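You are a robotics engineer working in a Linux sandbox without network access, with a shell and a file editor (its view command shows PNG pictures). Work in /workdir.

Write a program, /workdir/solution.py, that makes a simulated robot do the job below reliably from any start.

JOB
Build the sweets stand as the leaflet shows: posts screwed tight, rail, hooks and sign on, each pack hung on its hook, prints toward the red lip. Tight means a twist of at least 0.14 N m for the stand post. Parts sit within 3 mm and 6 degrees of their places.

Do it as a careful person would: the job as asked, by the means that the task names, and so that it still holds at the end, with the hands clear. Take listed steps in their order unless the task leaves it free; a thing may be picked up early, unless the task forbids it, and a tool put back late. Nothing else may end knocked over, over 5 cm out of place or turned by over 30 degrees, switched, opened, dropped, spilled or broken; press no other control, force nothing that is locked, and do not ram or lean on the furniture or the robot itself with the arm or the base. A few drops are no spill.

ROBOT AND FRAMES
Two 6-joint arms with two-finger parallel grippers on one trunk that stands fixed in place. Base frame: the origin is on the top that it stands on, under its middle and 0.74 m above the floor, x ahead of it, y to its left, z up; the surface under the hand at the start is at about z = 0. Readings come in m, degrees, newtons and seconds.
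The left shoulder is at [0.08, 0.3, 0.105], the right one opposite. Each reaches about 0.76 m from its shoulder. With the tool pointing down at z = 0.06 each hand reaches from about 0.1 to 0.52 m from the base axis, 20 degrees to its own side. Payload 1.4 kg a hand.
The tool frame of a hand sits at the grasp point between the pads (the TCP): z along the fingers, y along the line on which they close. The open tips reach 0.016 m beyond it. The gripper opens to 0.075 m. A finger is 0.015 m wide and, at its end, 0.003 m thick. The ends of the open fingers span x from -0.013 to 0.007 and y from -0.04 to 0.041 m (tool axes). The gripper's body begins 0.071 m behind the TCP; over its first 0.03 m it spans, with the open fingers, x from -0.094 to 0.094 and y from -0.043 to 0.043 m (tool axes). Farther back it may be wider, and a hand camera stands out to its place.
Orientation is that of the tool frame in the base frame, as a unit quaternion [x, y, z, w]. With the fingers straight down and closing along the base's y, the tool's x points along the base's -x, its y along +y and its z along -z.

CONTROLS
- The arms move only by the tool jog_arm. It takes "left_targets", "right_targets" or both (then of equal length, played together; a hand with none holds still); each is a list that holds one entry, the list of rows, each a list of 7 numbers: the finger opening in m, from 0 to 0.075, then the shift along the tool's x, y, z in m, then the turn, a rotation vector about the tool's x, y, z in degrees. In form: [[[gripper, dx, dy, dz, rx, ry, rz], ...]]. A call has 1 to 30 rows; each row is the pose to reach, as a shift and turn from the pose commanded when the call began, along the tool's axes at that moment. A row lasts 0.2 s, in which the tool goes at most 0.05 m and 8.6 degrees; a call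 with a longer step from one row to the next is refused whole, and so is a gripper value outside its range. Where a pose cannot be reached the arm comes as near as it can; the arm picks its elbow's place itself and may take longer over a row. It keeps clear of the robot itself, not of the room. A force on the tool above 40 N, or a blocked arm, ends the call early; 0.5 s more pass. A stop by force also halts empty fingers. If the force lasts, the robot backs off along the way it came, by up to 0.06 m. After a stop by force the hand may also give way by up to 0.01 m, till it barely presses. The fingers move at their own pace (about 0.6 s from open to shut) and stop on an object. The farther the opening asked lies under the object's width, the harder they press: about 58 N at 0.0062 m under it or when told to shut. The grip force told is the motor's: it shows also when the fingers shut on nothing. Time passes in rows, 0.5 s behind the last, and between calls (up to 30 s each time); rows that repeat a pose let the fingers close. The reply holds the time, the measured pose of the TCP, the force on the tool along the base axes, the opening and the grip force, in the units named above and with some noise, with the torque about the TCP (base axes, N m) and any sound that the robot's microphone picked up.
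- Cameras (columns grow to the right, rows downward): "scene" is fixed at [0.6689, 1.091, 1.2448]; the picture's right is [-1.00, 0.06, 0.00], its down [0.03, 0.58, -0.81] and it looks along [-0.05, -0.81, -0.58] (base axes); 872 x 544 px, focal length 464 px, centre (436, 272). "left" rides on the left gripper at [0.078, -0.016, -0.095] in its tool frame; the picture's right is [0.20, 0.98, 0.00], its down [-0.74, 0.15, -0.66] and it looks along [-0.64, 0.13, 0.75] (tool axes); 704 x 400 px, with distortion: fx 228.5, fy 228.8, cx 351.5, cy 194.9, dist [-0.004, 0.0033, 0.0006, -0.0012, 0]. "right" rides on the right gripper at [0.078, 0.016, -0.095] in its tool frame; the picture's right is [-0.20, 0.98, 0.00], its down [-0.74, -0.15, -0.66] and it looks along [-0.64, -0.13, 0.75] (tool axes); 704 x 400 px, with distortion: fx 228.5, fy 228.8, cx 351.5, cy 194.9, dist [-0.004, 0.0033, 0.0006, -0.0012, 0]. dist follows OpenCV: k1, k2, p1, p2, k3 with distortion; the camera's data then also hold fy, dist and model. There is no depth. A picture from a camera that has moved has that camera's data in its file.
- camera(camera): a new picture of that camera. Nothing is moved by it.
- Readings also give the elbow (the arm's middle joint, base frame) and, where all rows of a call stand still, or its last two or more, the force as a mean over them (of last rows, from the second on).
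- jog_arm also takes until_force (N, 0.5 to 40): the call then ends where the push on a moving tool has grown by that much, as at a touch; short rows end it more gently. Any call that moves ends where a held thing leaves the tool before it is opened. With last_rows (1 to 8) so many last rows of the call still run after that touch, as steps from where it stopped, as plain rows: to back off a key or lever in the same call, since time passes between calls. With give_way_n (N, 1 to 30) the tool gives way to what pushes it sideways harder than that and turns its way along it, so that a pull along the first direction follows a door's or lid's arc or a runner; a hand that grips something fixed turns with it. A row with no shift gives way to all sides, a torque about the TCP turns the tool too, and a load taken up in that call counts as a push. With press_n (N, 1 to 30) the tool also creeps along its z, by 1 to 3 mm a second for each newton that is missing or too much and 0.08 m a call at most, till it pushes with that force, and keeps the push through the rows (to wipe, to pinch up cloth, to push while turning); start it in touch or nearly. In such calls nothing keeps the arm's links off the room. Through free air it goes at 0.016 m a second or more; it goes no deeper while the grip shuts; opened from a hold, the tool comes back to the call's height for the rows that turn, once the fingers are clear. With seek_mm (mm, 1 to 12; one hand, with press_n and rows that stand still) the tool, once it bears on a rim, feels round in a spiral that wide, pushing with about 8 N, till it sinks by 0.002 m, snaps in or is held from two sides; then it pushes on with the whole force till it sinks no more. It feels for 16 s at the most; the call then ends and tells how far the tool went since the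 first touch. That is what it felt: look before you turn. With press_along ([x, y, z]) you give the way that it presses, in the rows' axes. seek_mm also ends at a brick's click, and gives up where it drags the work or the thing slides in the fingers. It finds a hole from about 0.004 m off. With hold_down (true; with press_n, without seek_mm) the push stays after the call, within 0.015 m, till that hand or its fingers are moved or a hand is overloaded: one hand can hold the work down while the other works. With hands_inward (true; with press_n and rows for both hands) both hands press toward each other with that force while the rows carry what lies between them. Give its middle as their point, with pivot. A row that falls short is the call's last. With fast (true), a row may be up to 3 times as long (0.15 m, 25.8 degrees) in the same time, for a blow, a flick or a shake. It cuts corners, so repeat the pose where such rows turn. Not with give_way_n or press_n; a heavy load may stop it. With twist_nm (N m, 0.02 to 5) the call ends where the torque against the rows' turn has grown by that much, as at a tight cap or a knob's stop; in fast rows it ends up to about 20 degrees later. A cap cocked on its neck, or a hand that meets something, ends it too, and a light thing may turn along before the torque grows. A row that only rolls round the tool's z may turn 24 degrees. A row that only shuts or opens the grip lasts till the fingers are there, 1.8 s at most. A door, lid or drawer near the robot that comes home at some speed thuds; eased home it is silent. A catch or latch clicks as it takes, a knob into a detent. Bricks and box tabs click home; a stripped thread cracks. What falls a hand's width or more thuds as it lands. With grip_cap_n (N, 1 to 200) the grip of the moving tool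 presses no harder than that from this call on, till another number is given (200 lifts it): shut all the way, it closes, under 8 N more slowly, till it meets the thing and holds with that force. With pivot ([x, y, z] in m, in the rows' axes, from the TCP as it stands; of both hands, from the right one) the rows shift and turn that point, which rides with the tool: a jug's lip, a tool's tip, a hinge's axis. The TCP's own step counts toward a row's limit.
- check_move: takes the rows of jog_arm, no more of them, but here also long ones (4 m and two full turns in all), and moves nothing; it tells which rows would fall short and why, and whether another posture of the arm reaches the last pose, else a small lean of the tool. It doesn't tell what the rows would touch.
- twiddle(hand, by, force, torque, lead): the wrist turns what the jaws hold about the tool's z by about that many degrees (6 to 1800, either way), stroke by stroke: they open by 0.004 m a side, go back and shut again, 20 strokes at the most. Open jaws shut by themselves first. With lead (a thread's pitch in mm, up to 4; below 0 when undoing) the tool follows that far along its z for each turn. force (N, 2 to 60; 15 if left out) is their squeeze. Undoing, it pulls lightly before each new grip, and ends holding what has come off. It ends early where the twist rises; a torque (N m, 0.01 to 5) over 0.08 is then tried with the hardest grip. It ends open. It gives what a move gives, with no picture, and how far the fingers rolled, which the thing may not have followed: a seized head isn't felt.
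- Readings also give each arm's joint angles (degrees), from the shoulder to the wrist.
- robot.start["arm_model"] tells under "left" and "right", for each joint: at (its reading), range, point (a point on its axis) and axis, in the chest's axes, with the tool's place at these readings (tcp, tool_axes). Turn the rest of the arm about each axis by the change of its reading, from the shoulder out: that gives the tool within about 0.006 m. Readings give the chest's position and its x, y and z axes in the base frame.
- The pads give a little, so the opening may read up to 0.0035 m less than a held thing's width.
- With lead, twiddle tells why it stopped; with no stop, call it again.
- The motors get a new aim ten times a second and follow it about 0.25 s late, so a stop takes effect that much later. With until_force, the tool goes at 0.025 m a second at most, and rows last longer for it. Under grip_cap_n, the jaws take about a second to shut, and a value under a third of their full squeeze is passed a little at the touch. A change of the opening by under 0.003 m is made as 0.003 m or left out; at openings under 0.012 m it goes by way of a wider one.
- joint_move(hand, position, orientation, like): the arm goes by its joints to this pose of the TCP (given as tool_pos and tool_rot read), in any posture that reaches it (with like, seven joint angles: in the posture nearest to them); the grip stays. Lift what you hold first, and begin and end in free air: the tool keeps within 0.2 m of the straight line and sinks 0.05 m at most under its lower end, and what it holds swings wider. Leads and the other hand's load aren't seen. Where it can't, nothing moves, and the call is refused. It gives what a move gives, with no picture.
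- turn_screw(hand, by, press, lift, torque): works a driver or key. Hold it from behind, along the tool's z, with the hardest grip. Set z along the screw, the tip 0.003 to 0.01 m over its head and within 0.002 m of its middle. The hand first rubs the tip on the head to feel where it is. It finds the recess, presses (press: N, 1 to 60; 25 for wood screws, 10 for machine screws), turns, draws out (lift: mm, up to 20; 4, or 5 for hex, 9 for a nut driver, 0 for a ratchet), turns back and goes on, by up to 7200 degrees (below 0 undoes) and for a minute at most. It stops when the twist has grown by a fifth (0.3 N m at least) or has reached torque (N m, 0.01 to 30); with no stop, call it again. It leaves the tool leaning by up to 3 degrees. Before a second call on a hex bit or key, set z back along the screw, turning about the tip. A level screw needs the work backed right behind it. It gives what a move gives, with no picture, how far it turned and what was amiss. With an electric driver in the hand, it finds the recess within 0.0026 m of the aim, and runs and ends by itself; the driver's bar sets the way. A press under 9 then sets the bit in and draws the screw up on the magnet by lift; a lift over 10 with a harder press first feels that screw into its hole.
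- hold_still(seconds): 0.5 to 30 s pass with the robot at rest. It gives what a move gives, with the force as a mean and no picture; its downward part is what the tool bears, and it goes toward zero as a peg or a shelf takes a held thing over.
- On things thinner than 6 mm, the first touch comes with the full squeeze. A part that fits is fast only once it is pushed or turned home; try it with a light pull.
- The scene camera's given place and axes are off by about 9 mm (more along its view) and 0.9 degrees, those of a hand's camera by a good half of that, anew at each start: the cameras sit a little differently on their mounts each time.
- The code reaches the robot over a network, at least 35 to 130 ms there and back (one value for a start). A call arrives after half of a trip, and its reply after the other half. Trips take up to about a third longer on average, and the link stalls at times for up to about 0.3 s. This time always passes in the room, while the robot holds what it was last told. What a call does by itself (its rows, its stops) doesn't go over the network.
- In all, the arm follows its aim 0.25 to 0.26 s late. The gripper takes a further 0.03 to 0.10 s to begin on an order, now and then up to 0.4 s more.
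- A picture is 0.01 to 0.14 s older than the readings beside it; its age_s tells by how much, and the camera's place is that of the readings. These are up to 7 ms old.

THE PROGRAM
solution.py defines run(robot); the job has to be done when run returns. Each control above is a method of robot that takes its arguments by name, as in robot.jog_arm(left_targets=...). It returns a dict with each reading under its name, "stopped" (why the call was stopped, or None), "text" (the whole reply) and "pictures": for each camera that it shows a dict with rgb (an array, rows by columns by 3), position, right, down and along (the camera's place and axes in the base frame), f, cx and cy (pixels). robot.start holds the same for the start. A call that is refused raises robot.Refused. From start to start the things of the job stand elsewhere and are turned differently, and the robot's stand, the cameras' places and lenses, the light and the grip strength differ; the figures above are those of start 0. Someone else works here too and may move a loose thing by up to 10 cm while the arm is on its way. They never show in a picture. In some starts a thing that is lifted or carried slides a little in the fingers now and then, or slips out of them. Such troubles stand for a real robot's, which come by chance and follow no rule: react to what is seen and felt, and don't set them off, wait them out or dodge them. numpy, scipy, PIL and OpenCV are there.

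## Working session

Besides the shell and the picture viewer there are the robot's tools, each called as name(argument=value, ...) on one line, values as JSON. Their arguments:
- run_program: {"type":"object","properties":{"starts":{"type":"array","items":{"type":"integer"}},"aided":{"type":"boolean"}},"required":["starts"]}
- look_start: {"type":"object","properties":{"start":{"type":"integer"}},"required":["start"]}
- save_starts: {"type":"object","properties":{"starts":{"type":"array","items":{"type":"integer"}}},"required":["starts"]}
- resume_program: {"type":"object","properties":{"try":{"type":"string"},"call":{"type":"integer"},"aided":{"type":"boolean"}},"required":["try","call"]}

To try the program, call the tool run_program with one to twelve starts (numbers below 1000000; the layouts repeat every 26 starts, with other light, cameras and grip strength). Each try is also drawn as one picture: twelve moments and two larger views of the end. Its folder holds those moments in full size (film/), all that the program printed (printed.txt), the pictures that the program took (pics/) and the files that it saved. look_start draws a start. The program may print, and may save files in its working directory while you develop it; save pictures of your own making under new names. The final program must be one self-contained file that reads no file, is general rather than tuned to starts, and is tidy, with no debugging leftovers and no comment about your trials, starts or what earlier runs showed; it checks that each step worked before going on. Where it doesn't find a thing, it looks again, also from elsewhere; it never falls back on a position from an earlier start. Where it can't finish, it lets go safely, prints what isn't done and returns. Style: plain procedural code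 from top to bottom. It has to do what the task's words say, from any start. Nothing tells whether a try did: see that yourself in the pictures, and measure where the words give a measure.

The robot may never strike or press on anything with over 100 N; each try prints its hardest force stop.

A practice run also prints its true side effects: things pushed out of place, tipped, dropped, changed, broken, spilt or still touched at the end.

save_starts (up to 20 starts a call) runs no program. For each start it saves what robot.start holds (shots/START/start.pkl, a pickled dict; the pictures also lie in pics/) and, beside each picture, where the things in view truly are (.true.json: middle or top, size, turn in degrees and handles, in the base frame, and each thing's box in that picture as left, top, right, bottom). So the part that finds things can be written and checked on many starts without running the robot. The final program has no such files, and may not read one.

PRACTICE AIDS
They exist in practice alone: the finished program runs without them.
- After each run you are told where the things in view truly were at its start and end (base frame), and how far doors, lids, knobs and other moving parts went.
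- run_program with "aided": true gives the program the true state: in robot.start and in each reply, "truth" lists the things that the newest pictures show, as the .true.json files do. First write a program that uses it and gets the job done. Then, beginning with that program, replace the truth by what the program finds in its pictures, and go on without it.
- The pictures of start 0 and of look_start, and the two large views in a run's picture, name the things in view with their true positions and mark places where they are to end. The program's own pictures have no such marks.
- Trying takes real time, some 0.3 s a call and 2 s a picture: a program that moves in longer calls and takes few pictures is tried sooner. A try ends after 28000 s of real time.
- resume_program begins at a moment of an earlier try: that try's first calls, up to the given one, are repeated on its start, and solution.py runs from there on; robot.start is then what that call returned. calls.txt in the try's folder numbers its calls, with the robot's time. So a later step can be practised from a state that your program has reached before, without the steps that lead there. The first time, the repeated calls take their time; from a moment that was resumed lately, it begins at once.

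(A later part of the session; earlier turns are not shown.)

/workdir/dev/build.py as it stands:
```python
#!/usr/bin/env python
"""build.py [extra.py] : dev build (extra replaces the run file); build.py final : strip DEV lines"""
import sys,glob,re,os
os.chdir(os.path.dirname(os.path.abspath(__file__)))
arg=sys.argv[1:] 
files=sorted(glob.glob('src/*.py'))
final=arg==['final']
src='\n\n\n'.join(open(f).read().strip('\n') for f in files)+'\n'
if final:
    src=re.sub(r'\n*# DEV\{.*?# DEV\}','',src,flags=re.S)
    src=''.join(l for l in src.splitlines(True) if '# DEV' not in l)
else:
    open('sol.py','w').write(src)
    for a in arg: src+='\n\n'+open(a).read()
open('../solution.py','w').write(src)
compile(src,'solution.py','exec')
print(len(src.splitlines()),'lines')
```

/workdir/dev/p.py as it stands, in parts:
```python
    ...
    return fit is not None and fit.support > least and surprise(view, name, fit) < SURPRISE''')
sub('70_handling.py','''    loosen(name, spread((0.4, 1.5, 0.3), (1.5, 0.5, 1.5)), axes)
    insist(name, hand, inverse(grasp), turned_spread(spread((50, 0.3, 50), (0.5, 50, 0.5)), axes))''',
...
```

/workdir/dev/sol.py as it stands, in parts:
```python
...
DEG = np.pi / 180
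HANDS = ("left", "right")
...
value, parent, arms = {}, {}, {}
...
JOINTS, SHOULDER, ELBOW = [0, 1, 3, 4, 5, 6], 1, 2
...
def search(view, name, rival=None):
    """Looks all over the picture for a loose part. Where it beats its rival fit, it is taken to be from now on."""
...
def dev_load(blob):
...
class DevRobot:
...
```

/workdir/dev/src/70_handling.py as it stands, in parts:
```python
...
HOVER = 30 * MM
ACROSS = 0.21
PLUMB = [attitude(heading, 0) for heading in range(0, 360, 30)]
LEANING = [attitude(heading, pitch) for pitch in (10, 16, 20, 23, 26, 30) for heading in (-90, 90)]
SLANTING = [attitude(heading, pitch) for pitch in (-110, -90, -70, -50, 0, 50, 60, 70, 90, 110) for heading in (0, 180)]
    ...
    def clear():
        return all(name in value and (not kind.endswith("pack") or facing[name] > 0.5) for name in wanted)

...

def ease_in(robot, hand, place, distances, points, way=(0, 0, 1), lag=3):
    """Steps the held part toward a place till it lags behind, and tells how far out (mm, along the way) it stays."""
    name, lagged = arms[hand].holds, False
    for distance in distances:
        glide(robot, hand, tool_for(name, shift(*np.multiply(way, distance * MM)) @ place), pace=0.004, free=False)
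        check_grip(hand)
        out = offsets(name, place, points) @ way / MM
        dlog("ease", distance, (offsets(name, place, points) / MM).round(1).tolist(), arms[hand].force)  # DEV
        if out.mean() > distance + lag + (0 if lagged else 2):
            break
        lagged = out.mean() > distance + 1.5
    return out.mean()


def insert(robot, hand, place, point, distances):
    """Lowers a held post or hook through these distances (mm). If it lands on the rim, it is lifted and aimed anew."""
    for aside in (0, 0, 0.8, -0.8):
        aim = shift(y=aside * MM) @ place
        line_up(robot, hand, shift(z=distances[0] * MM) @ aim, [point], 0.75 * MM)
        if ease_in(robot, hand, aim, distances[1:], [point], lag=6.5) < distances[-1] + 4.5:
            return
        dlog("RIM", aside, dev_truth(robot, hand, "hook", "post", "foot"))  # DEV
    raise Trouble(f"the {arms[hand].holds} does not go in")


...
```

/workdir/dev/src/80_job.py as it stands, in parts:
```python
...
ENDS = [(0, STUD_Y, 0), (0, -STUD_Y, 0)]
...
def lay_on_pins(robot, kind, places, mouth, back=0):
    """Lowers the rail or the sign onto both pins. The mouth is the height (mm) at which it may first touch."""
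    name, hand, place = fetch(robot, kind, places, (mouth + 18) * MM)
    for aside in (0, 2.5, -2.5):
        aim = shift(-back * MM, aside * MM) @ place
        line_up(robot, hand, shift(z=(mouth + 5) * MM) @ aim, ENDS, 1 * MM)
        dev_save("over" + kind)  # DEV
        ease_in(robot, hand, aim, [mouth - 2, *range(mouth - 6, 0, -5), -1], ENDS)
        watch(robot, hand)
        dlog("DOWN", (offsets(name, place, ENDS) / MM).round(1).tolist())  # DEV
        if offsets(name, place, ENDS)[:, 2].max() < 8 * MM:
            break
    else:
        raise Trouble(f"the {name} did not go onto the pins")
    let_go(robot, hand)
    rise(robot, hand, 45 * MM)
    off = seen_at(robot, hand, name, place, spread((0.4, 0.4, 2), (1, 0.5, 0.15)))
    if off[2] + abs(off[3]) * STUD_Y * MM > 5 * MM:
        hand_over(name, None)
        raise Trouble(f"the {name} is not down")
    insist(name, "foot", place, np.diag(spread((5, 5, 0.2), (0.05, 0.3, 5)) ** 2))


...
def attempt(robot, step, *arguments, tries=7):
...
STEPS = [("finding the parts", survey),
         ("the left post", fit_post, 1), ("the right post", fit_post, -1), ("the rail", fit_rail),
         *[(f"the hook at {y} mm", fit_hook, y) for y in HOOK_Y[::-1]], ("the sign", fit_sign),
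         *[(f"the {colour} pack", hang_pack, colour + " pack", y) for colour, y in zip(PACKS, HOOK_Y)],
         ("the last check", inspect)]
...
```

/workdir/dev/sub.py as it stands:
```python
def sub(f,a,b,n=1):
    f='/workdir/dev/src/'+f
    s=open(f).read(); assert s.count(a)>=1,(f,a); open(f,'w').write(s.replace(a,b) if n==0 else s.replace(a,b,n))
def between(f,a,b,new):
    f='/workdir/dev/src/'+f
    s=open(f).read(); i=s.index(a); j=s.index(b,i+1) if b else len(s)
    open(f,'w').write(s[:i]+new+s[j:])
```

View /workdir/v/a.png

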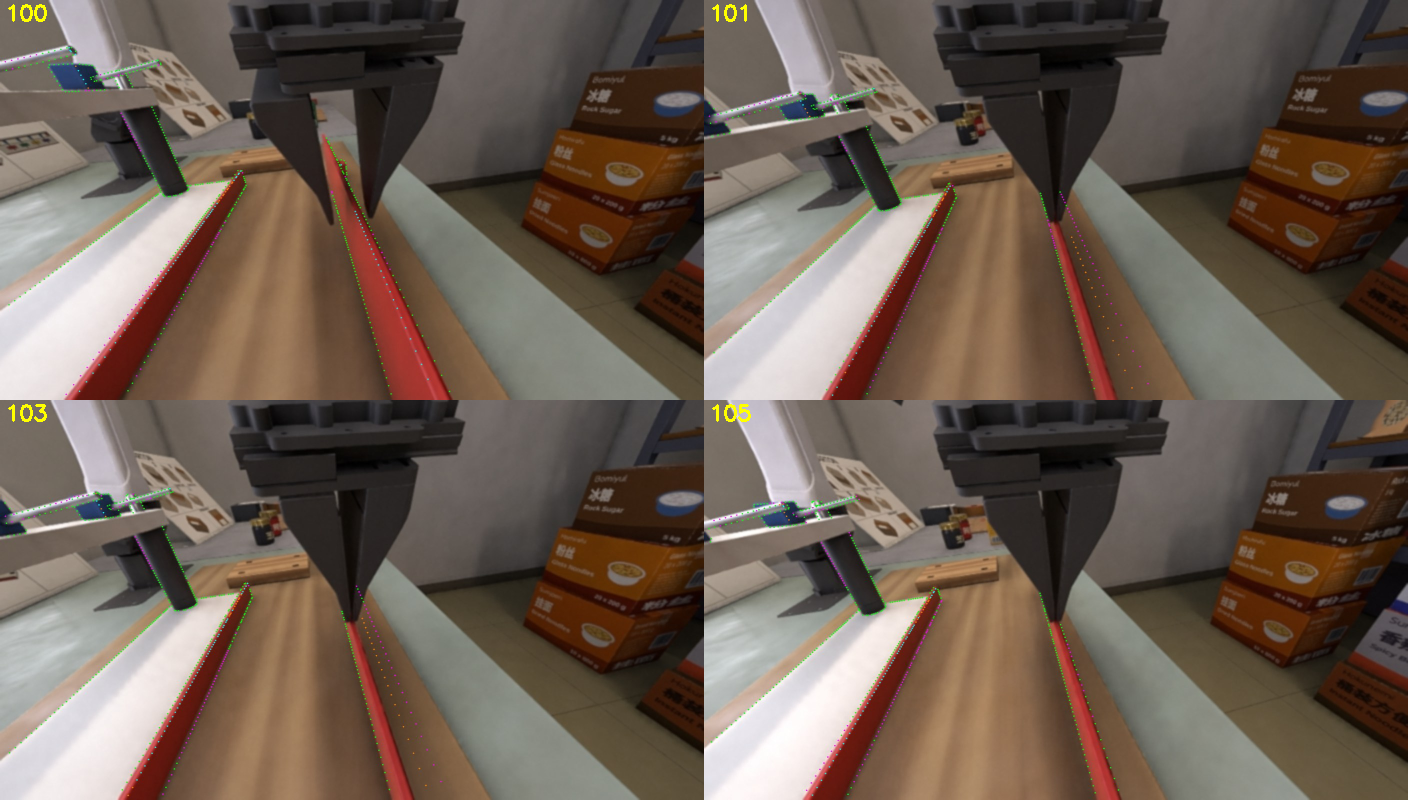

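```bash
cd /workdir/dev; python - <<'E'
import glob,re,ast,numpy as np,collections
S=collections.defaultdict(list)
for f in sorted(glob.glob('../runs/049_*/log.txt')+glob.glob('../runs/05[06]_*/log.txt')):
    name=None;row=collections.defaultdict(list);k=0
    for l in open(f):
        if m:=re.search(r'FETCH (\w+)',l): name=m.group(1);k=0
        if 'TROUBLE' in l:k=0
        if ' ease ' in l and name in('sign','rail'):
            if first is None: first=np.array(ast.literal_eval(re.search(r'\[\[.*\]\]',l).group(0)))
        else:
            if 'CHECKPOINT over' in l: first=None
        if 'DOWN' in l:
            o=np.array(ast.literal_eval(l[l.index('[['):])); ok=o[:,2].max()<8
            a=(0,2.5,-2.5)[k%3];k+=1
            row[name].append('%s(a%+.0f y%+.1f z%.0f/%.0f)'%('ok' if ok else 'X',a,o[0,1],*o[:,2])); S[name,a].append(ok)
            if ok:S[name,'y'].append(o[0,1])
    for n,r in row.items():
        if len(r)>1: print(f[8:19],n,*r)
for k,v in S.items(): print(k,len(v),np.round(np.mean(v),2),np.round(np.std(v),2))
E
```

```text
049_start33 sign X(a+0 y-0.6 z11/10) ok(a+2 y+0.9 z2/-6)
049_start35 sign X(a+0 y-1.8 z-1/11) X(a+2 y+0.4 z8/-1) X(a-2 y+1.1 z8/-5) ok(a+0 y+0.7 z5/-4)
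056_start61 rail X(a+0 y-0.1 z23/24) X(a+2 y+2.1 z30/32) X(a-2 y-1.2 z29/31) ok(a+0 y+0.9 z-0/1)
056_start63 rail X(a+0 y-1.2 z30/28) X(a+2 y+3.7 z34/36) ok(a-2 y-2.0 z2/1)
056_start63 sign X(a+0 y-1.9 z10/10) X(a+2 y-1.0 z13/11) ok(a-2 y-2.9 z-1/2)
056_start66 sign X(a+0 y+1.0 z12/9) X(a+2 y+1.8 z13/11) X(a-2 y+0.2 z13/9) ok(a+0 y+1.0 z0/-0)
056_start68 sign X(a+0 y+2.9 z20/13) X(a+2 y+2.0 z14/10) ok(a+0 y+1.5 z2/-4)
('rail', 0) 31 0.94 0.25
('rail', 'y') 30 0.14 0.73
('sign', 0) 33 0.85 0.36
('sign', 'y') 30 -0.27 1.0
('sign', 2.5) 5 0.2 0.4
('sign', -2.5) 3 0.33 0.47
('rail', 2.5) 2 0.0 0.0
('rail', -2.5) 2 0.5 0.5
```

```bash
cd /workdir/dev; python - <<'E'
from sub import *
sub('80_job.py','for aside in (0, 2.5, -2.5):','for aside in (0, 0, 1.5, -1.5):')
sub('80_job.py','[mouth - 2, *range(mouth - 6, 0, -5), -1], ENDS)','[mouth - 2, *range(mouth - 6, 0, -5), -1], ENDS, lag=FIRM)')
sub('70_handling.py','[point], lag=6.5)','[point], lag=FIRM)')
sub('70_handling.py','way=(0, 0, 1), lag=3):','way=(0, 0, 1), lag=LIGHT):')
sub('70_handling.py','ACROSS = 0.21\n','ACROSS = 0.21\nLIGHT, FIRM = 3, 6.5  # how far (mm) a hand may lag behind its command, and so how hard it pushes\n')
E
cat > er.py <<'E'
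def run(robot):
    import glob
    for f in sorted(glob.glob('/workdir/runs/056_*/cp_step[38].pkl')):
        value.clear(); parent.clear(); dev_load(open(f, 'rb').read())
        if all(np.abs(np.array(robot.start[h + "_joint angles"])[JOINTS] * DEG - arms[h].q).max() < 0.25 * DEG for h in HANDS):
            break
    else:
        return print("no checkpoint")
    robot = DevRobot(robot); n = int(f[-5])
    attempt(robot, *STEPS[n][1:])
    print(f, *[l[:110] for l in open('log.txt') if 'DOWN' in l or 'ease' in l or 'SEEN' in l])
E
./build.py er.py; grep "CHECKPOINT step[38]" ../runs/056_start6[368]/log.txt
```

```text
1970 lines
../runs/056_start63/log.txt:[203] CHECKPOINT step3
../runs/056_start63/log.txt:[391] CHECKPOINT step8
../runs/056_start66/log.txt:[202] CHECKPOINT step3
../runs/056_start66/log.txt:[378] CHECKPOINT step8
../runs/056_start68/log.txt:[198] CHECKPOINT step3
../runs/056_start68/log.txt:[362] CHECKPOINT step8
```

resume_program(try="056_start63", call=391, aided=true)

```text
start 63: the program ran to its end; ended at 657 s after 37 calls; force stops 0; side effects: none; picture: runs/058_start63/film.png
truly, at the start (base frame, m): hook rail middle [0.325, -0.034, 0.016], turned 89.0 degrees; header sign middle [0.4, -0.034, 0.037], turned 91.0 degrees; display hook middle [0.362, 0.211, 0.028], turned 90.0 degrees; haw flakes pack middle [0.27, -0.279, 0.056], turned 94.0 degrees; display hook middle [0.362, 0.266, 0.028], turned 90.0 degrees; mint drops pack middle [0.355, -0.369, 0.056], turned 87.0 degrees; display hook middle [0.277, 0.211, 0.028], turned 90.0 degrees; ginger candy pack middle [0.27, -0.369, 0.056], turned 92.0 degrees; display hook middle [0.277, 0.266, 0.028], turned 90.0 degrees; plum candy pack middle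 [0.355, -0.279, 0.056], turned 85.0 degrees; stand post middle [0.17, -0.279, 0.072], turned 90.0 degrees; stand post middle [0.17, 0.211, 0.072], turned 90.0 degrees; hook block middle [0.293, 0.238, 0.017], turned 90.0 degrees; spice box middle [0.355, 0.517, 0.035], turned 87.0 degrees; sesame paste jar middle [0.235, 0.52, 0.033], turned 94.0 degrees; sweets stand board middle [0.285, -0.034, 0.004], turned 90.0 degrees
truly, at the end (base frame, m): hook rail middle [0.197, -0.036, 0.122], turned 90.0 degrees; header sign middle [0.197, -0.034, 0.159], turned 90.0 degrees; display hook middle [0.225, 0.081, 0.132], turned 90.0 degrees; haw flakes pack middle [0.27, -0.28, 0.056], turned 94.0 degrees; display hook middle [0.224, 0.004, 0.132], turned 91.0 degrees; mint drops pack middle [0.355, -0.37, 0.056], turned 87.0 degrees; display hook middle [0.224, -0.075, 0.132], turned 90.0 degrees; ginger candy pack middle [0.27, -0.37, 0.056], turned 92.0 degrees; display hook middle [0.225, -0.153, 0.132], turned 89.0 degrees; plum candy pack middle [0.355, -0.28, 0.056], turned 85.0 degrees; stand post middle [0.197, -0.2, 0.082], turned 100.0 degrees; stand post middle [0.197, 0.13, 0.082], turned 102.0 degrees; hook block middle [0.292, 0.238, 0.017], turned 90.0 degrees; stand foot middle [0.224, -0.035, 0.019], turned 90.0 degrees; sweets stand board middle [0.284, -0.035, 0.004], turned 90.0 degrees; spice box middle [0.355, 0.517, 0.035], turned 87.0 degrees
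/workdir/runs/056_start63/cp_step8.pkl [420] ease 16 [[-0.2, -0.1, 18.6], [-0.2, -0.1, 17.9]] [1.3 1.2 0.7]
 [421] ease 12 [[0.1, -0.1, 14.0], [-0.3, -0.1, 13.6]] [0.8 1.  0.8]
 [422] ease 7 [[0.5, -0.1, 9.1], [0.6, -0.1, 9.3]] [1.  1.8 0.9]
 [423] ease 2 [[0.0, 0.5, 3.3], [0.2, 0.5, 3.9]] [1.4 1.3 1.1]
 [424] ease -1 [[1.1, 0.1, 1.8], [0.6, 0.1, 1.4]] [0.1 2.3 1.1]
 [425] DOWN [[-1.7, 0.7, 3.0], [0.8, 0.7, -1.6]]
 [428] SEEN sign (-0.1 0.0 -0.8 0.1 -0.1 0.0) +- (0.3 0.4 1.4 0.5 0.4 0.1)
```

resume_program(try="056_start66", call=378, aided=true)

```text
start 66: the program ran to its end; ended at 656 s after 36 calls; force stops 0; side effects: none; picture: runs/059_start66/film.png
truly, at the start (base frame, m): hook rail middle [0.325, -0.034, 0.016], turned 89.0 degrees; header sign middle [0.4, -0.034, 0.037], turned 91.0 degrees; display hook middle [0.362, 0.211, 0.028], turned 90.0 degrees; haw flakes pack middle [0.27, -0.279, 0.056], turned 94.0 degrees; display hook middle [0.362, 0.266, 0.028], turned 90.0 degrees; mint drops pack middle [0.355, -0.369, 0.056], turned 87.0 degrees; ginger candy pack middle [0.27, -0.369, 0.056], turned 92.0 degrees; plum candy pack middle [0.355, -0.279, 0.056], turned 85.0 degrees; stand post middle [0.17, -0.279, 0.072], turned 90.0 degrees; hook block middle [0.293, 0.238, 0.017], turned 90.0 degrees; spice box middle [0.355, 0.517, 0.035], turned 87.0 degrees; sesame paste jar middle [0.235, 0.52, 0.033], turned 94.0 degrees; sweets stand board middle [0.285, -0.034, 0.004], turned 90.0 degrees; stand foot middle [0.225, -0.034, 0.019], turned 90.0 degrees; tea box middle [0.365, 0.62, 0.038], turned 96.0 degrees; chilli paste jar middle [0.245, 0.62, 0.037], turned 86.0 degrees
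truly, at the end (base frame, m): hook rail middle [0.198, -0.035, 0.122], turned 90.0 degrees; header sign middle [0.197, -0.035, 0.159], turned 90.0 degrees; display hook middle [0.225, 0.004, 0.132], turned 89.0 degrees; haw flakes pack middle [0.27, -0.28, 0.056], turned 94.0 degrees; display hook middle [0.226, 0.082, 0.132], turned 90.0 degrees; mint drops pack middle [0.355, -0.37, 0.056], turned 87.0 degrees; display hook middle [0.225, -0.073, 0.132], turned 91.0 degrees; ginger candy pack middle [0.27, -0.37, 0.056], turned 92.0 degrees; display hook middle [0.225, -0.153, 0.132], turned 89.0 degrees; plum candy pack middle [0.355, -0.28, 0.056], turned 85.0 degrees; stand post middle [0.198, -0.2, 0.082], turned 112.0 degrees; stand post middle [0.197, 0.13, 0.082], turned 83.0 degrees; hook block middle [0.292, 0.237, 0.017], turned 90.0 degrees; stand foot middle [0.224, -0.035, 0.019], turned 90.0 degrees; sweets stand board middle [0.285, -0.035, 0.004], turned 90.0 degrees; spice box middle [0.355, 0.517, 0.035], turned 87.0 degrees
/workdir/runs/056_start66/cp_step8.pkl [406] ease 16 [[0.6, -0.4, 16.1], [-0.6, -0.4, 15.4]] [1.1 2.1 1. ]
 [407] ease 12 [[-0.0, -0.2, 13.0], [0.4, -0.2, 11.9]] [1.  2.3 0.7]
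 [408] ease 7 [[1.7, -0.4, 3.3], [0.8, -0.4, 4.9]] [-0.8 -0.2 -0.4]
 [409] ease 2 [[-0.4, 0.3, 4.0], [0.5, 0.3, 1.9]] [ 0.3 -0.6 -1.2]
 [410] ease -1 [[1.3, 0.4, 0.2], [0.8, 0.4, -0.1]] [-0.1  0.1  1.2]
 [411] DOWN [[0.3, 0.2, 0.4], [-0.0, 0.2, 0.1]]
 [414] SEEN sign (-0.0 -0.0 -0.8 0.3 -0.1 -0.1) +- (0.3 0.4 1.4 0.5 0.3 0.1)
```

resume_program(try="056_start68", call=362, aided=true)

```text
start 68: the program ran to its end; ended at 664 s after 34 calls; force stops 0; side effects: none; picture: runs/060_start68/film.png
truly, at the start (base frame, m): hook rail middle [0.325, -0.034, 0.016], turned 89.0 degrees; header sign middle [0.4, -0.034, 0.037], turned 91.0 degrees; display hook middle [0.362, 0.211, 0.028], turned 90.0 degrees; haw flakes pack middle [0.27, -0.279, 0.056], turned 94.0 degrees; display hook middle [0.362, 0.266, 0.028], turned 90.0 degrees; mint drops pack middle [0.355, -0.369, 0.056], turned 87.0 degrees; ginger candy pack middle [0.27, -0.369, 0.056], turned 92.0 degrees; display hook middle [0.277, 0.266, 0.028], turned 90.0 degrees; plum candy pack middle [0.355, -0.279, 0.056], turned 85.0 degrees; stand post middle [0.17, -0.279, 0.072], turned 90.0 degrees; stand post middle [0.17, 0.211, 0.072], turned 90.0 degrees; hook block middle [0.293, 0.238, 0.017], turned 90.0 degrees; spice box middle [0.355, 0.517, 0.035], turned 87.0 degrees; sesame paste jar middle [0.235, 0.52, 0.033], turned 94.0 degrees; sweets stand board middle [0.285, -0.034, 0.004], turned 90.0 degrees; stand foot middle [0.225, -0.034, 0.019], turned 90.0 degrees
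truly, at the end (base frame, m): hook rail middle [0.197, -0.035, 0.122], turned 90.0 degrees; header sign middle [0.197, -0.035, 0.159], turned 90.0 degrees; display hook middle [0.224, 0.082, 0.132], turned 89.0 degrees; haw flakes pack middle [0.27, -0.28, 0.056], turned 94.0 degrees; display hook middle [0.225, 0.003, 0.132], turned 89.0 degrees; mint drops pack middle [0.355, -0.37, 0.056], turned 87.0 degrees; display hook middle [0.225, -0.075, 0.132], turned 89.0 degrees; ginger candy pack middle [0.27, -0.37, 0.056], turned 92.0 degrees; display hook middle [0.224, -0.153, 0.132], turned 89.0 degrees; plum candy pack middle [0.355, -0.28, 0.056], turned 85.0 degrees; stand post middle [0.197, -0.2, 0.082], turned 102.0 degrees; stand post middle [0.197, 0.13, 0.082], turned 80.0 degrees; hook block middle [0.293, 0.238, 0.017], turned 90.0 degrees; stand foot middle [0.224, -0.035, 0.019], turned 90.0 degrees; sweets stand board middle [0.285, -0.035, 0.004], turned 90.0 degrees; spice box middle [0.355, 0.517, 0.035], turned 87.0 degrees
/workdir/runs/056_start68/cp_step8.pkl [388] ease 16 [[-0.6, -0.3, 15.8], [0.1, -0.2, 17.6]] [0.8 2.6 0.4]
 [389] ease 12 [[0.9, -0.5, 13.0], [-0.3, -0.5, 13.9]] [1.3 2.2 0.8]
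 [390] ease 7 [[-0.5, -0.3, 8.6], [1.0, -0.2, 8.6]] [1.6 1.7 1.7]
 [391] ease 2 [[-1.4, -0.2, 3.8], [0.5, -0.2, 3.3]] [ 2.6  1.7 -0.9]
 [392] ease -1 [[1.3, -0.1, 0.5], [0.4, -0.1, -0.2]] [ 0.   0.2 -0.7]
 [393] DOWN [[-1.2, 0.2, 0.3], [-0.1, 0.2, -2.4]]
 [396] SEEN sign (-0.4 -0.0 -0.7 0.2 0.1 -0.0) +- (0.3 0.4 1.3 0.5 0.3 0.1)
```

```bash
cd /workdir/dev; ls; ls src; wc -l src/*
```

```text
ba.py
ba1.py
ba2.pkl
ba2.py
bl.py
build.py
cal0.py
cs.pkl
dv.py
e1.py
e2.py
e3.py
e4.py
e5.py
e6.py
e7.py
e8.py
e9.py
e_.py
e_fr.py
e_settle.py
e_survey.py
er.py
exp_head.py
facing.npy
fg.py
fg2.py
fg3.py
final_v1.py
final_v2.py
fr.py
fr2.py
fr3.py
fr4.py
gen_look.py
gen_survey.py
hw.py
kin.py
lg
lint.py
mont.py
p.py
pm.py
r.sh
rp.py
s0.txt
sol.py
src
src_bak1
src_bak2
src_bak3
src_bak4
src_bak5
src_bak6
sub.py
t1.py
t10.py
t11.py
t12.py
t13.py
t2.py
t3.py
t4.pkl
t4.py
t5.py
t6.py
t7.pkl
t7.py
t8.py
t9.py
t_press.py
vis0.py
x47.py
x_drop.py
x_g.py
x_move.py
x_rim.py
zoom.py
00_head.py
10_geometry.py
20_parts.py
30_belief.py
40_arms.py
50_vision.py
60_moves.py
70_handling.py
80_job.py
90_dev.py
   22 src/00_head.py
   65 src/10_geometry.py
  158 src/20_parts.py
  116 src/30_belief.py
  149 src/40_arms.py
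  485 src/50_vision.py
  173 src/60_moves.py
  396 src/70_handling.py
  289 src/80_job.py
   86 src/90_dev.py
 1939 total
```

```bash
cd /workdir/dev; cat build.py; cat src/80_job.py
```

```text
#!/usr/bin/env python
"""build.py [extra.py] : dev build (extra replaces the run file); build.py final : strip DEV lines"""
import sys,glob,re,os
os.chdir(os.path.dirname(os.path.abspath(__file__)))
arg=sys.argv[1:] 
files=sorted(glob.glob('src/*.py'))
final=arg==['final']
src='\n\n\n'.join(open(f).read().strip('\n') for f in files)+'\n'
if final:
    src=re.sub(r'\n*# DEV\{.*?# DEV\}','',src,flags=re.S)
    src=''.join(l for l in src.splitlines(True) if '# DEV' not in l)
else:
    open('sol.py','w').write(src)
    for a in arg: src+='\n\n'+open(a).read()
open('../solution.py','w').write(src)
compile(src,'solution.py','exec')
print(len(src.splitlines()),'lines')
# ---------------------------------------------------------------- the steps of the leaflet

RAIL_AT = shift(STUD_X * MM, 0, (PLATE + POST_BODY) * MM)
ON_RAIL = shift(z=RAIL_HEIGHT * MM) @ RAIL_AT
ENDS = [(0, STUD_Y, 0), (0, -STUD_Y, 0)]
TIGHT = 0.2
OVER_LOOSE_PARTS = BOARD_TOP + POST_TOP * MM + HOVER
HANG_X, PACK_HOLE, HOLE_PLAY = 38.7, 83, 3
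HOOK_TIPPED = shift(9 * MM) @ turn(y=5) @ shift(-9 * MM)


def part_at(kind, place):
    """The part of that kind which has been put at a place of the stand, if any."""
    return next((name for name in KIND if KIND[name] == kind and parent.get(name) == "foot"
                 and apart(value[name], place)[0] < 20 * MM), None)


def seen_at(robot, hand, name, place, play):
    """Looks at a part that should be at a place of the stand to within its play, and tells how far off it is."""
    assume(name, place, play, on="foot")
    if name not in look(robot, hand).fits:
        rise(robot, hand, HOVER)
        if not any(name in view.fits for view in views_around(robot)):
            forget(name)
            raise Trouble(f"the {name} is not at its place")
    dlog("SEEN", name, mmdeg(inverse(place) @ value[name]), "+-", mmdeg(np.sqrt(np.diag(cov)[SLOT[name]])))  # DEV
    return as_nudge(inverse(place) @ value[name])


def hold_foot(robot, hand, side):
    """Presses the foot down, well away from the stud on that side and from the hand that works there."""
    cloud = obstacles(hand, ["foot"])
    busy = KDTree(skin_of(hand_solids(pose(other_hand(hand)), OPEN)))

    def worth(press):
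        above = hand_solids(pose("foot") @ shift(z=HOVER) @ press.pose, 0)
        gap = busy.query(skin_of(above)[::5])[0].min()
        return merit(hand, pose("foot"), press, cloud) * clearance(above, cloud) * min(gap, 0.1)

    best = max((press for y in (110, 80, 65, 50) for press in grasps((0, -side * y, PLATE), PLUMB, 0, 0)), key=worth)
    if worth(best) <= 0:
        raise Trouble("there is no room to hold the foot down")
    spot = best.pose
    set_grip(robot, hand, 0, grip_cap_n=200)
    hover(robot, hand, pose("foot") @ spot, HOVER)
    look(robot, hand)
    glide(robot, hand, pose("foot") @ shift(z=2 * MM) @ spot)
    send(robot, hand, [arms[hand].aim] * 8, press_n=12, hold_down=True)


def wrist_stroke(hand, axis):
    """Joint readings for the tool's longest clockwise turn about an upright axis, up to half a turn."""
    arm, cloud = arms[hand], obstacles(hand, KIND)
    x, y = -(inverse(axis) @ pose(hand))[:2, 0]
    heading, sides = np.arctan2(y, x) / DEG, []
    for step in (6.5, -6.5):
        q, side = arm.q, []
        for i in range(1, 28):
            goal = axis @ attitude(heading + i * step, 0)
            q, miss = solve(hand, goal, q, margin=2.5 * DEG)
            if miss > 0.2 * MM or clearance(hand_solids(goal, OPEN), cloud) < 15 * MM:
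                break
            side.append(q)
        sides.append(side)
    back = sides[0][:max(14, 27 - len(sides[1]))][::-1]
    return back, ([solve(hand, axis @ attitude(heading, 0), arm.q)[0]] + sides[1])[:28 - len(back)]


def screw_tight(robot, hand, name, stud):
    """Turns a post stroke by stroke, until it is seen to be down and has stopped the wrist twice in a row."""
    axis = pose("foot") @ stud @ shift(z=arms[hand].grasp.pose[2, 3] + 2 * MM)
    back, ahead = wrist_stroke(hand, axis)
    stroke, at, stops, stopped = back + ahead, len(back), 0, False
    if len(stroke) < 8:
        raise Trouble("there is no room to turn the " + name)
    for _ in range(2500 // int(6.5 * len(stroke))):
        regain_aim(robot, hand)
        drive(robot, hand, stroke[at::-1])
        assume(name, stud, spread((0.1, 0.1, 3), 0.1), on="foot")
        down = name in look(robot, hand).fits and value[name][2, 3] < stud[2, 3] + 1.5 * MM
        stops = (stopped and down) * (1 + stops * (at < 5))
        dlog("stroke", at, len(stroke), stopped, mmdeg(inverse(stud) @ value[name]))  # DEV
        if stops == 2:
            return insist(name, "foot", stud, np.diag(spread(0.2, 0.1) ** 2))
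        set_grip(robot, hand, 0, grip_cap_n=200)
        if not grips(hand):
            set_grip(robot, hand, arms[hand].grasp.opening)
            forget(name)
            raise Trouble(f"the {name} is not on its stud")
        reply = drive(robot, hand, stroke[1:], free=False, first=[arms[hand].aim @ turn(z=3)], twist_nm=TIGHT)
        at = np.linalg.norm(np.array(stroke) - arms[hand].q, axis=1).argmin()
        stopped = "torque" in (reply["stopped"] or "")
        set_grip(robot, hand, arms[hand].grasp.opening)
    raise Trouble(f"the {name} does not get tight")


def reach_over(robot, name, height):
    """Brings an open hand over a part of the stand, ready to take it again."""
    clouds = {hand: obstacles(hand, [name, other_hand(hand)]) for hand in HANDS}
    best, hand, grasp = max(((merit(hand, pose(name), grasp, clouds[hand], 5 * MM), hand, grasp)
                             for hand in HANDS for grasp in FITTING[KIND[name]]), key=lambda option: option[0])
    if best <= 0:
        raise Trouble(f"no hand reaches the {name}")
    park(robot, other_hand(hand))
    open_for(robot, hand, grasp)
    goal = pose(name) @ grasp.pose
    travel(robot, hand, solve(hand, shift(z=height) @ goal, joints_for(hand, goal), care=0.05)[0])
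    return hand, grasp.pose


def fit_post(robot, side):
    stud = shift(STUD_X * MM, side * STUD_Y * MM, PLATE * MM)
    name = part_at("post", stud)
    if name:
        hand, grasp = reach_over(robot, name, 65 * MM)
        settle(robot, hand, pose(name) @ grasp, 1.5 * MM)
    else:
        name, hand, place = fetch(robot, "post", [stud @ turn(z=angle) for angle in range(0, 360, 30)], 25 * MM)
        insert(robot, hand, place, (0, 0, 0), (STUD_TOP - PLATE + 3, 9, 6, 4))
        let_go(robot, hand)
    hold_foot(robot, other_hand(hand), side)
    screw_tight(robot, hand, name, stud)
    rise(robot, other_hand(hand), HOVER)
    rise(robot, hand, 2 * HOVER)


def lay_on_pins(robot, kind, places, mouth, back=0):
    """Lowers the rail or the sign onto both pins. The mouth is the height (mm) at which it may first touch."""
    name, hand, place = fetch(robot, kind, places, (mouth + 18) * MM)
    for aside in (0, 0, 1.5, -1.5):
        aim = shift(-back * MM, aside * MM) @ place
        line_up(robot, hand, shift(z=(mouth + 5) * MM) @ aim, ENDS, 1 * MM)
        dev_save("over" + kind)  # DEV
        ease_in(robot, hand, aim, [mouth - 2, *range(mouth - 6, 0, -5), -1], ENDS, lag=FIRM)
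        watch(robot, hand)
        dlog("DOWN", (offsets(name, place, ENDS) / MM).round(1).tolist())  # DEV
        if offsets(name, place, ENDS)[:, 2].max() < 8 * MM:
            break
    else:
        raise Trouble(f"the {name} did not go onto the pins")
    let_go(robot, hand)
    rise(robot, hand, 45 * MM)
    off = seen_at(robot, hand, name, place, spread((0.4, 0.4, 2), (1, 0.5, 0.15)))
    if off[2] + abs(off[3]) * STUD_Y * MM > 5 * MM:
        hand_over(name, None)
        raise Trouble(f"the {name} is not down")
    insist(name, "foot", place, np.diag(spread((5, 5, 0.2), (0.05, 0.3, 5)) ** 2))


def fit_rail(robot):
    if not part_at("rail", RAIL_AT):
        lay_on_pins(robot, "rail", [RAIL_AT, RAIL_AT @ turn(z=180)], POST_TOP - POST_BODY)


def fit_sign(robot):
    if not part_at("sign", ON_RAIL):
        lay_on_pins(robot, "sign", [ON_RAIL], 18, back=0.7)


def fit_hook(robot, y):
    place = shift(y=y * MM) @ ON_RAIL
    name = part_at("hook", place)
    if name:
        hand = reach_over(robot, name, 20 * MM)[0]
    else:
        name, hand, _ = fetch(robot, "hook", [place], 30 * MM)
        insert(robot, hand, place, (0, 0, -PEG), (PEG + 4, 13, 10, 6, 1.5))
        let_go(robot, hand)
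        rise(robot, hand, 20 * MM)
    for _ in range(4):
        off = seen_at(robot, hand, name, place, spread((0.4, 0.4, 3), (0.3, 0.5, 6)))
        if off[2] < 2.5 * MM and abs(off[5]) < 2.5 * DEG:
            return insist(name, "foot", place, np.diag(spread((5, 5, 0.2), 50) ** 2))
        value[name] = place
        hand, grasp = reach_over(robot, name, 20 * MM)
        settle(robot, hand, shift(z=9 * MM) @ pose(name) @ grasp)
        settle(robot, hand, shift(z=1 * MM) @ pose(name) @ grasp)
        set_grip(robot, hand, 0, grip_cap_n=20)
        set_grip(robot, hand, arms[hand].grasp.opening)
        rise(robot, hand, 20 * MM)
    raise Trouble(f"the {name} does not sit straight")


def hang_pack(robot, kind, y):
    hook = part_at("hook", shift(y=y * MM) @ ON_RAIL)
    along, eyelet = unit(ROD[1] - ROD[0]), [(0, 0, PACK_HOLE)]
    on_rod = ROD[0] + along * (HANG_X - ROD[0, 0]) / along[0]
    tip = np.linalg.norm(ROD[1] - on_rod)

    def threaded(out):
        """The pack's pose with the rod's line through the middle of its hole, that far out from where it is to hang."""
        return shift(*apply(value[hook], (on_rod + out * along) * MM) - (0, 0, PACK_HOLE * MM))

    name, hand, _ = fetch(robot, kind, [threaded(tip + 22)], 0)
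    try:
        line_up(robot, hand, threaded(tip + 6), eyelet, 0.9 * MM, along=0)
        line_up(robot, hand, threaded(tip + 5), eyelet, 0.9 * MM, along=0)
        dev_save("before" + name)  # DEV
        held_back = ease_in(robot, hand, threaded(0), (tip - 6,), eyelet, along) > tip - 2.5
        if held_back or hook not in watch(robot, hand).fits:
            raise Trouble(f"the rod did not go through the {name}")
        ease_in(robot, hand, threaded(0), (tip - 13, 1), eyelet, along)
        line_up(robot, hand, shift(z=-2 * MM) @ threaded(0), eyelet, 1 * MM)
    except Trouble:
        if arms[hand].holds:
            ease_in(robot, hand, threaded(0), (tip + 22,), eyelet, along)
        raise
    let_go(robot, hand)
    rise(robot, hand, 45 * MM)
    value[hook] = value[hook] @ HOOK_TIPPED
    loosen(hook, spread(0.3, (0.5, 1.5, 1.5)))
    seen_at(robot, hand, name, shift(z=-HOLE_PLAY * MM) @ threaded(0), spread((3, 1.5, 1), (2, 3, 5)))


def inspect(robot):
    """A last look at the sign and the packs, and so at all that bears them. A pack that has come off is hung again."""
    for colour, y in zip(PACKS, HOOK_Y):
        if parent[colour + " pack"] != "foot":
            hang_pack(robot, colour + " pack", y)
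    unseen = {"sign"} | {colour + " pack" for colour in PACKS}
    for name in unseen:
        loosen(name, spread(0.5, 1))
    for view in views_around(robot):
        unseen -= set(view.fits)
        if not unseen:
            return
    for name in unseen - {"sign"}:
        forget(name)
    raise Trouble(f"the {min(unseen)} is no longer seen at its place")


def clear_up(robot, take_anew):
    """After a trouble both hands go up. A part is put down if it is to be taken anew or can't be fitted as held."""
    for hand, arm in arms.items():
        check_grip(hand)
        lose_aim(hand)
        cramped = room_at(hand, arm.q, obstacles(hand)) < 20 * MM
        rise(robot, hand, max(HOVER * cramped, 0 if arm.holds else OVER_LOOSE_PARTS - pose(hand)[2, 3]))
    for hand, arm in arms.items():
        if arm.holds and KIND[arm.holds] != "hook":
            if take_anew or not any(arm.grasp is grasp for grasp in FITTING[KIND[arm.holds]]):
                put_down(robot, hand)


def attempt(robot, step, *arguments, tries=7):
    for failures in range(tries):
        try:
            if failures:
                clear_up(robot, take_anew=failures % 2 == 0)
            step(robot, *arguments)
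            return True
        except (Trouble, robot.Refused, np.linalg.LinAlgError) as trouble:
            print("Trouble:", trouble)
            dlog("TROUBLE", trouble, dev_truth(robot, "left", ""), dev_truth(robot, "right", ""))  # DEV
            dev_save(f"trouble{DEV.calls}")  # DEV
    return False


def withdraw(robot):
    clear_up(robot, take_anew=True)
    for hand in HANDS:
        if arms[hand].holds:
            put_down(robot, hand)
        park(robot, hand)


STEPS = [("finding the parts", survey),
         ("the left post", fit_post, 1), ("the right post", fit_post, -1), ("the rail", fit_rail),
         *[(f"the hook at {y} mm", fit_hook, y) for y in HOOK_Y[::-1]], ("the sign", fit_sign),
         *[(f"the {colour} pack", hang_pack, colour + " pack", y) for colour, y in zip(PACKS, HOOK_Y)],
         ("the last check", inspect)]


def build(robot, steps):
    for done, (_, *step) in enumerate(steps):
        dev_save(f"step{len(STEPS) - len(steps) + done}")  # DEV
        if not attempt(robot, *step):
            print("Not done:", ", ".join(label for label, *_ in steps[done:]))
            break
    if not attempt(robot, withdraw, tries=3):
        print("Not done: taking the hands away")


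def run(robot):
    robot = DevRobot(robot)  # DEV
    set_up_arms(robot.start)
    for hand in HANDS:
        calibrate_mount(make_view(hand, robot.start["pictures"][hand]))
    build(robot, STEPS)
```

```bash
cd /workdir/dev; ./build.py
```

```text
1957 lines
```

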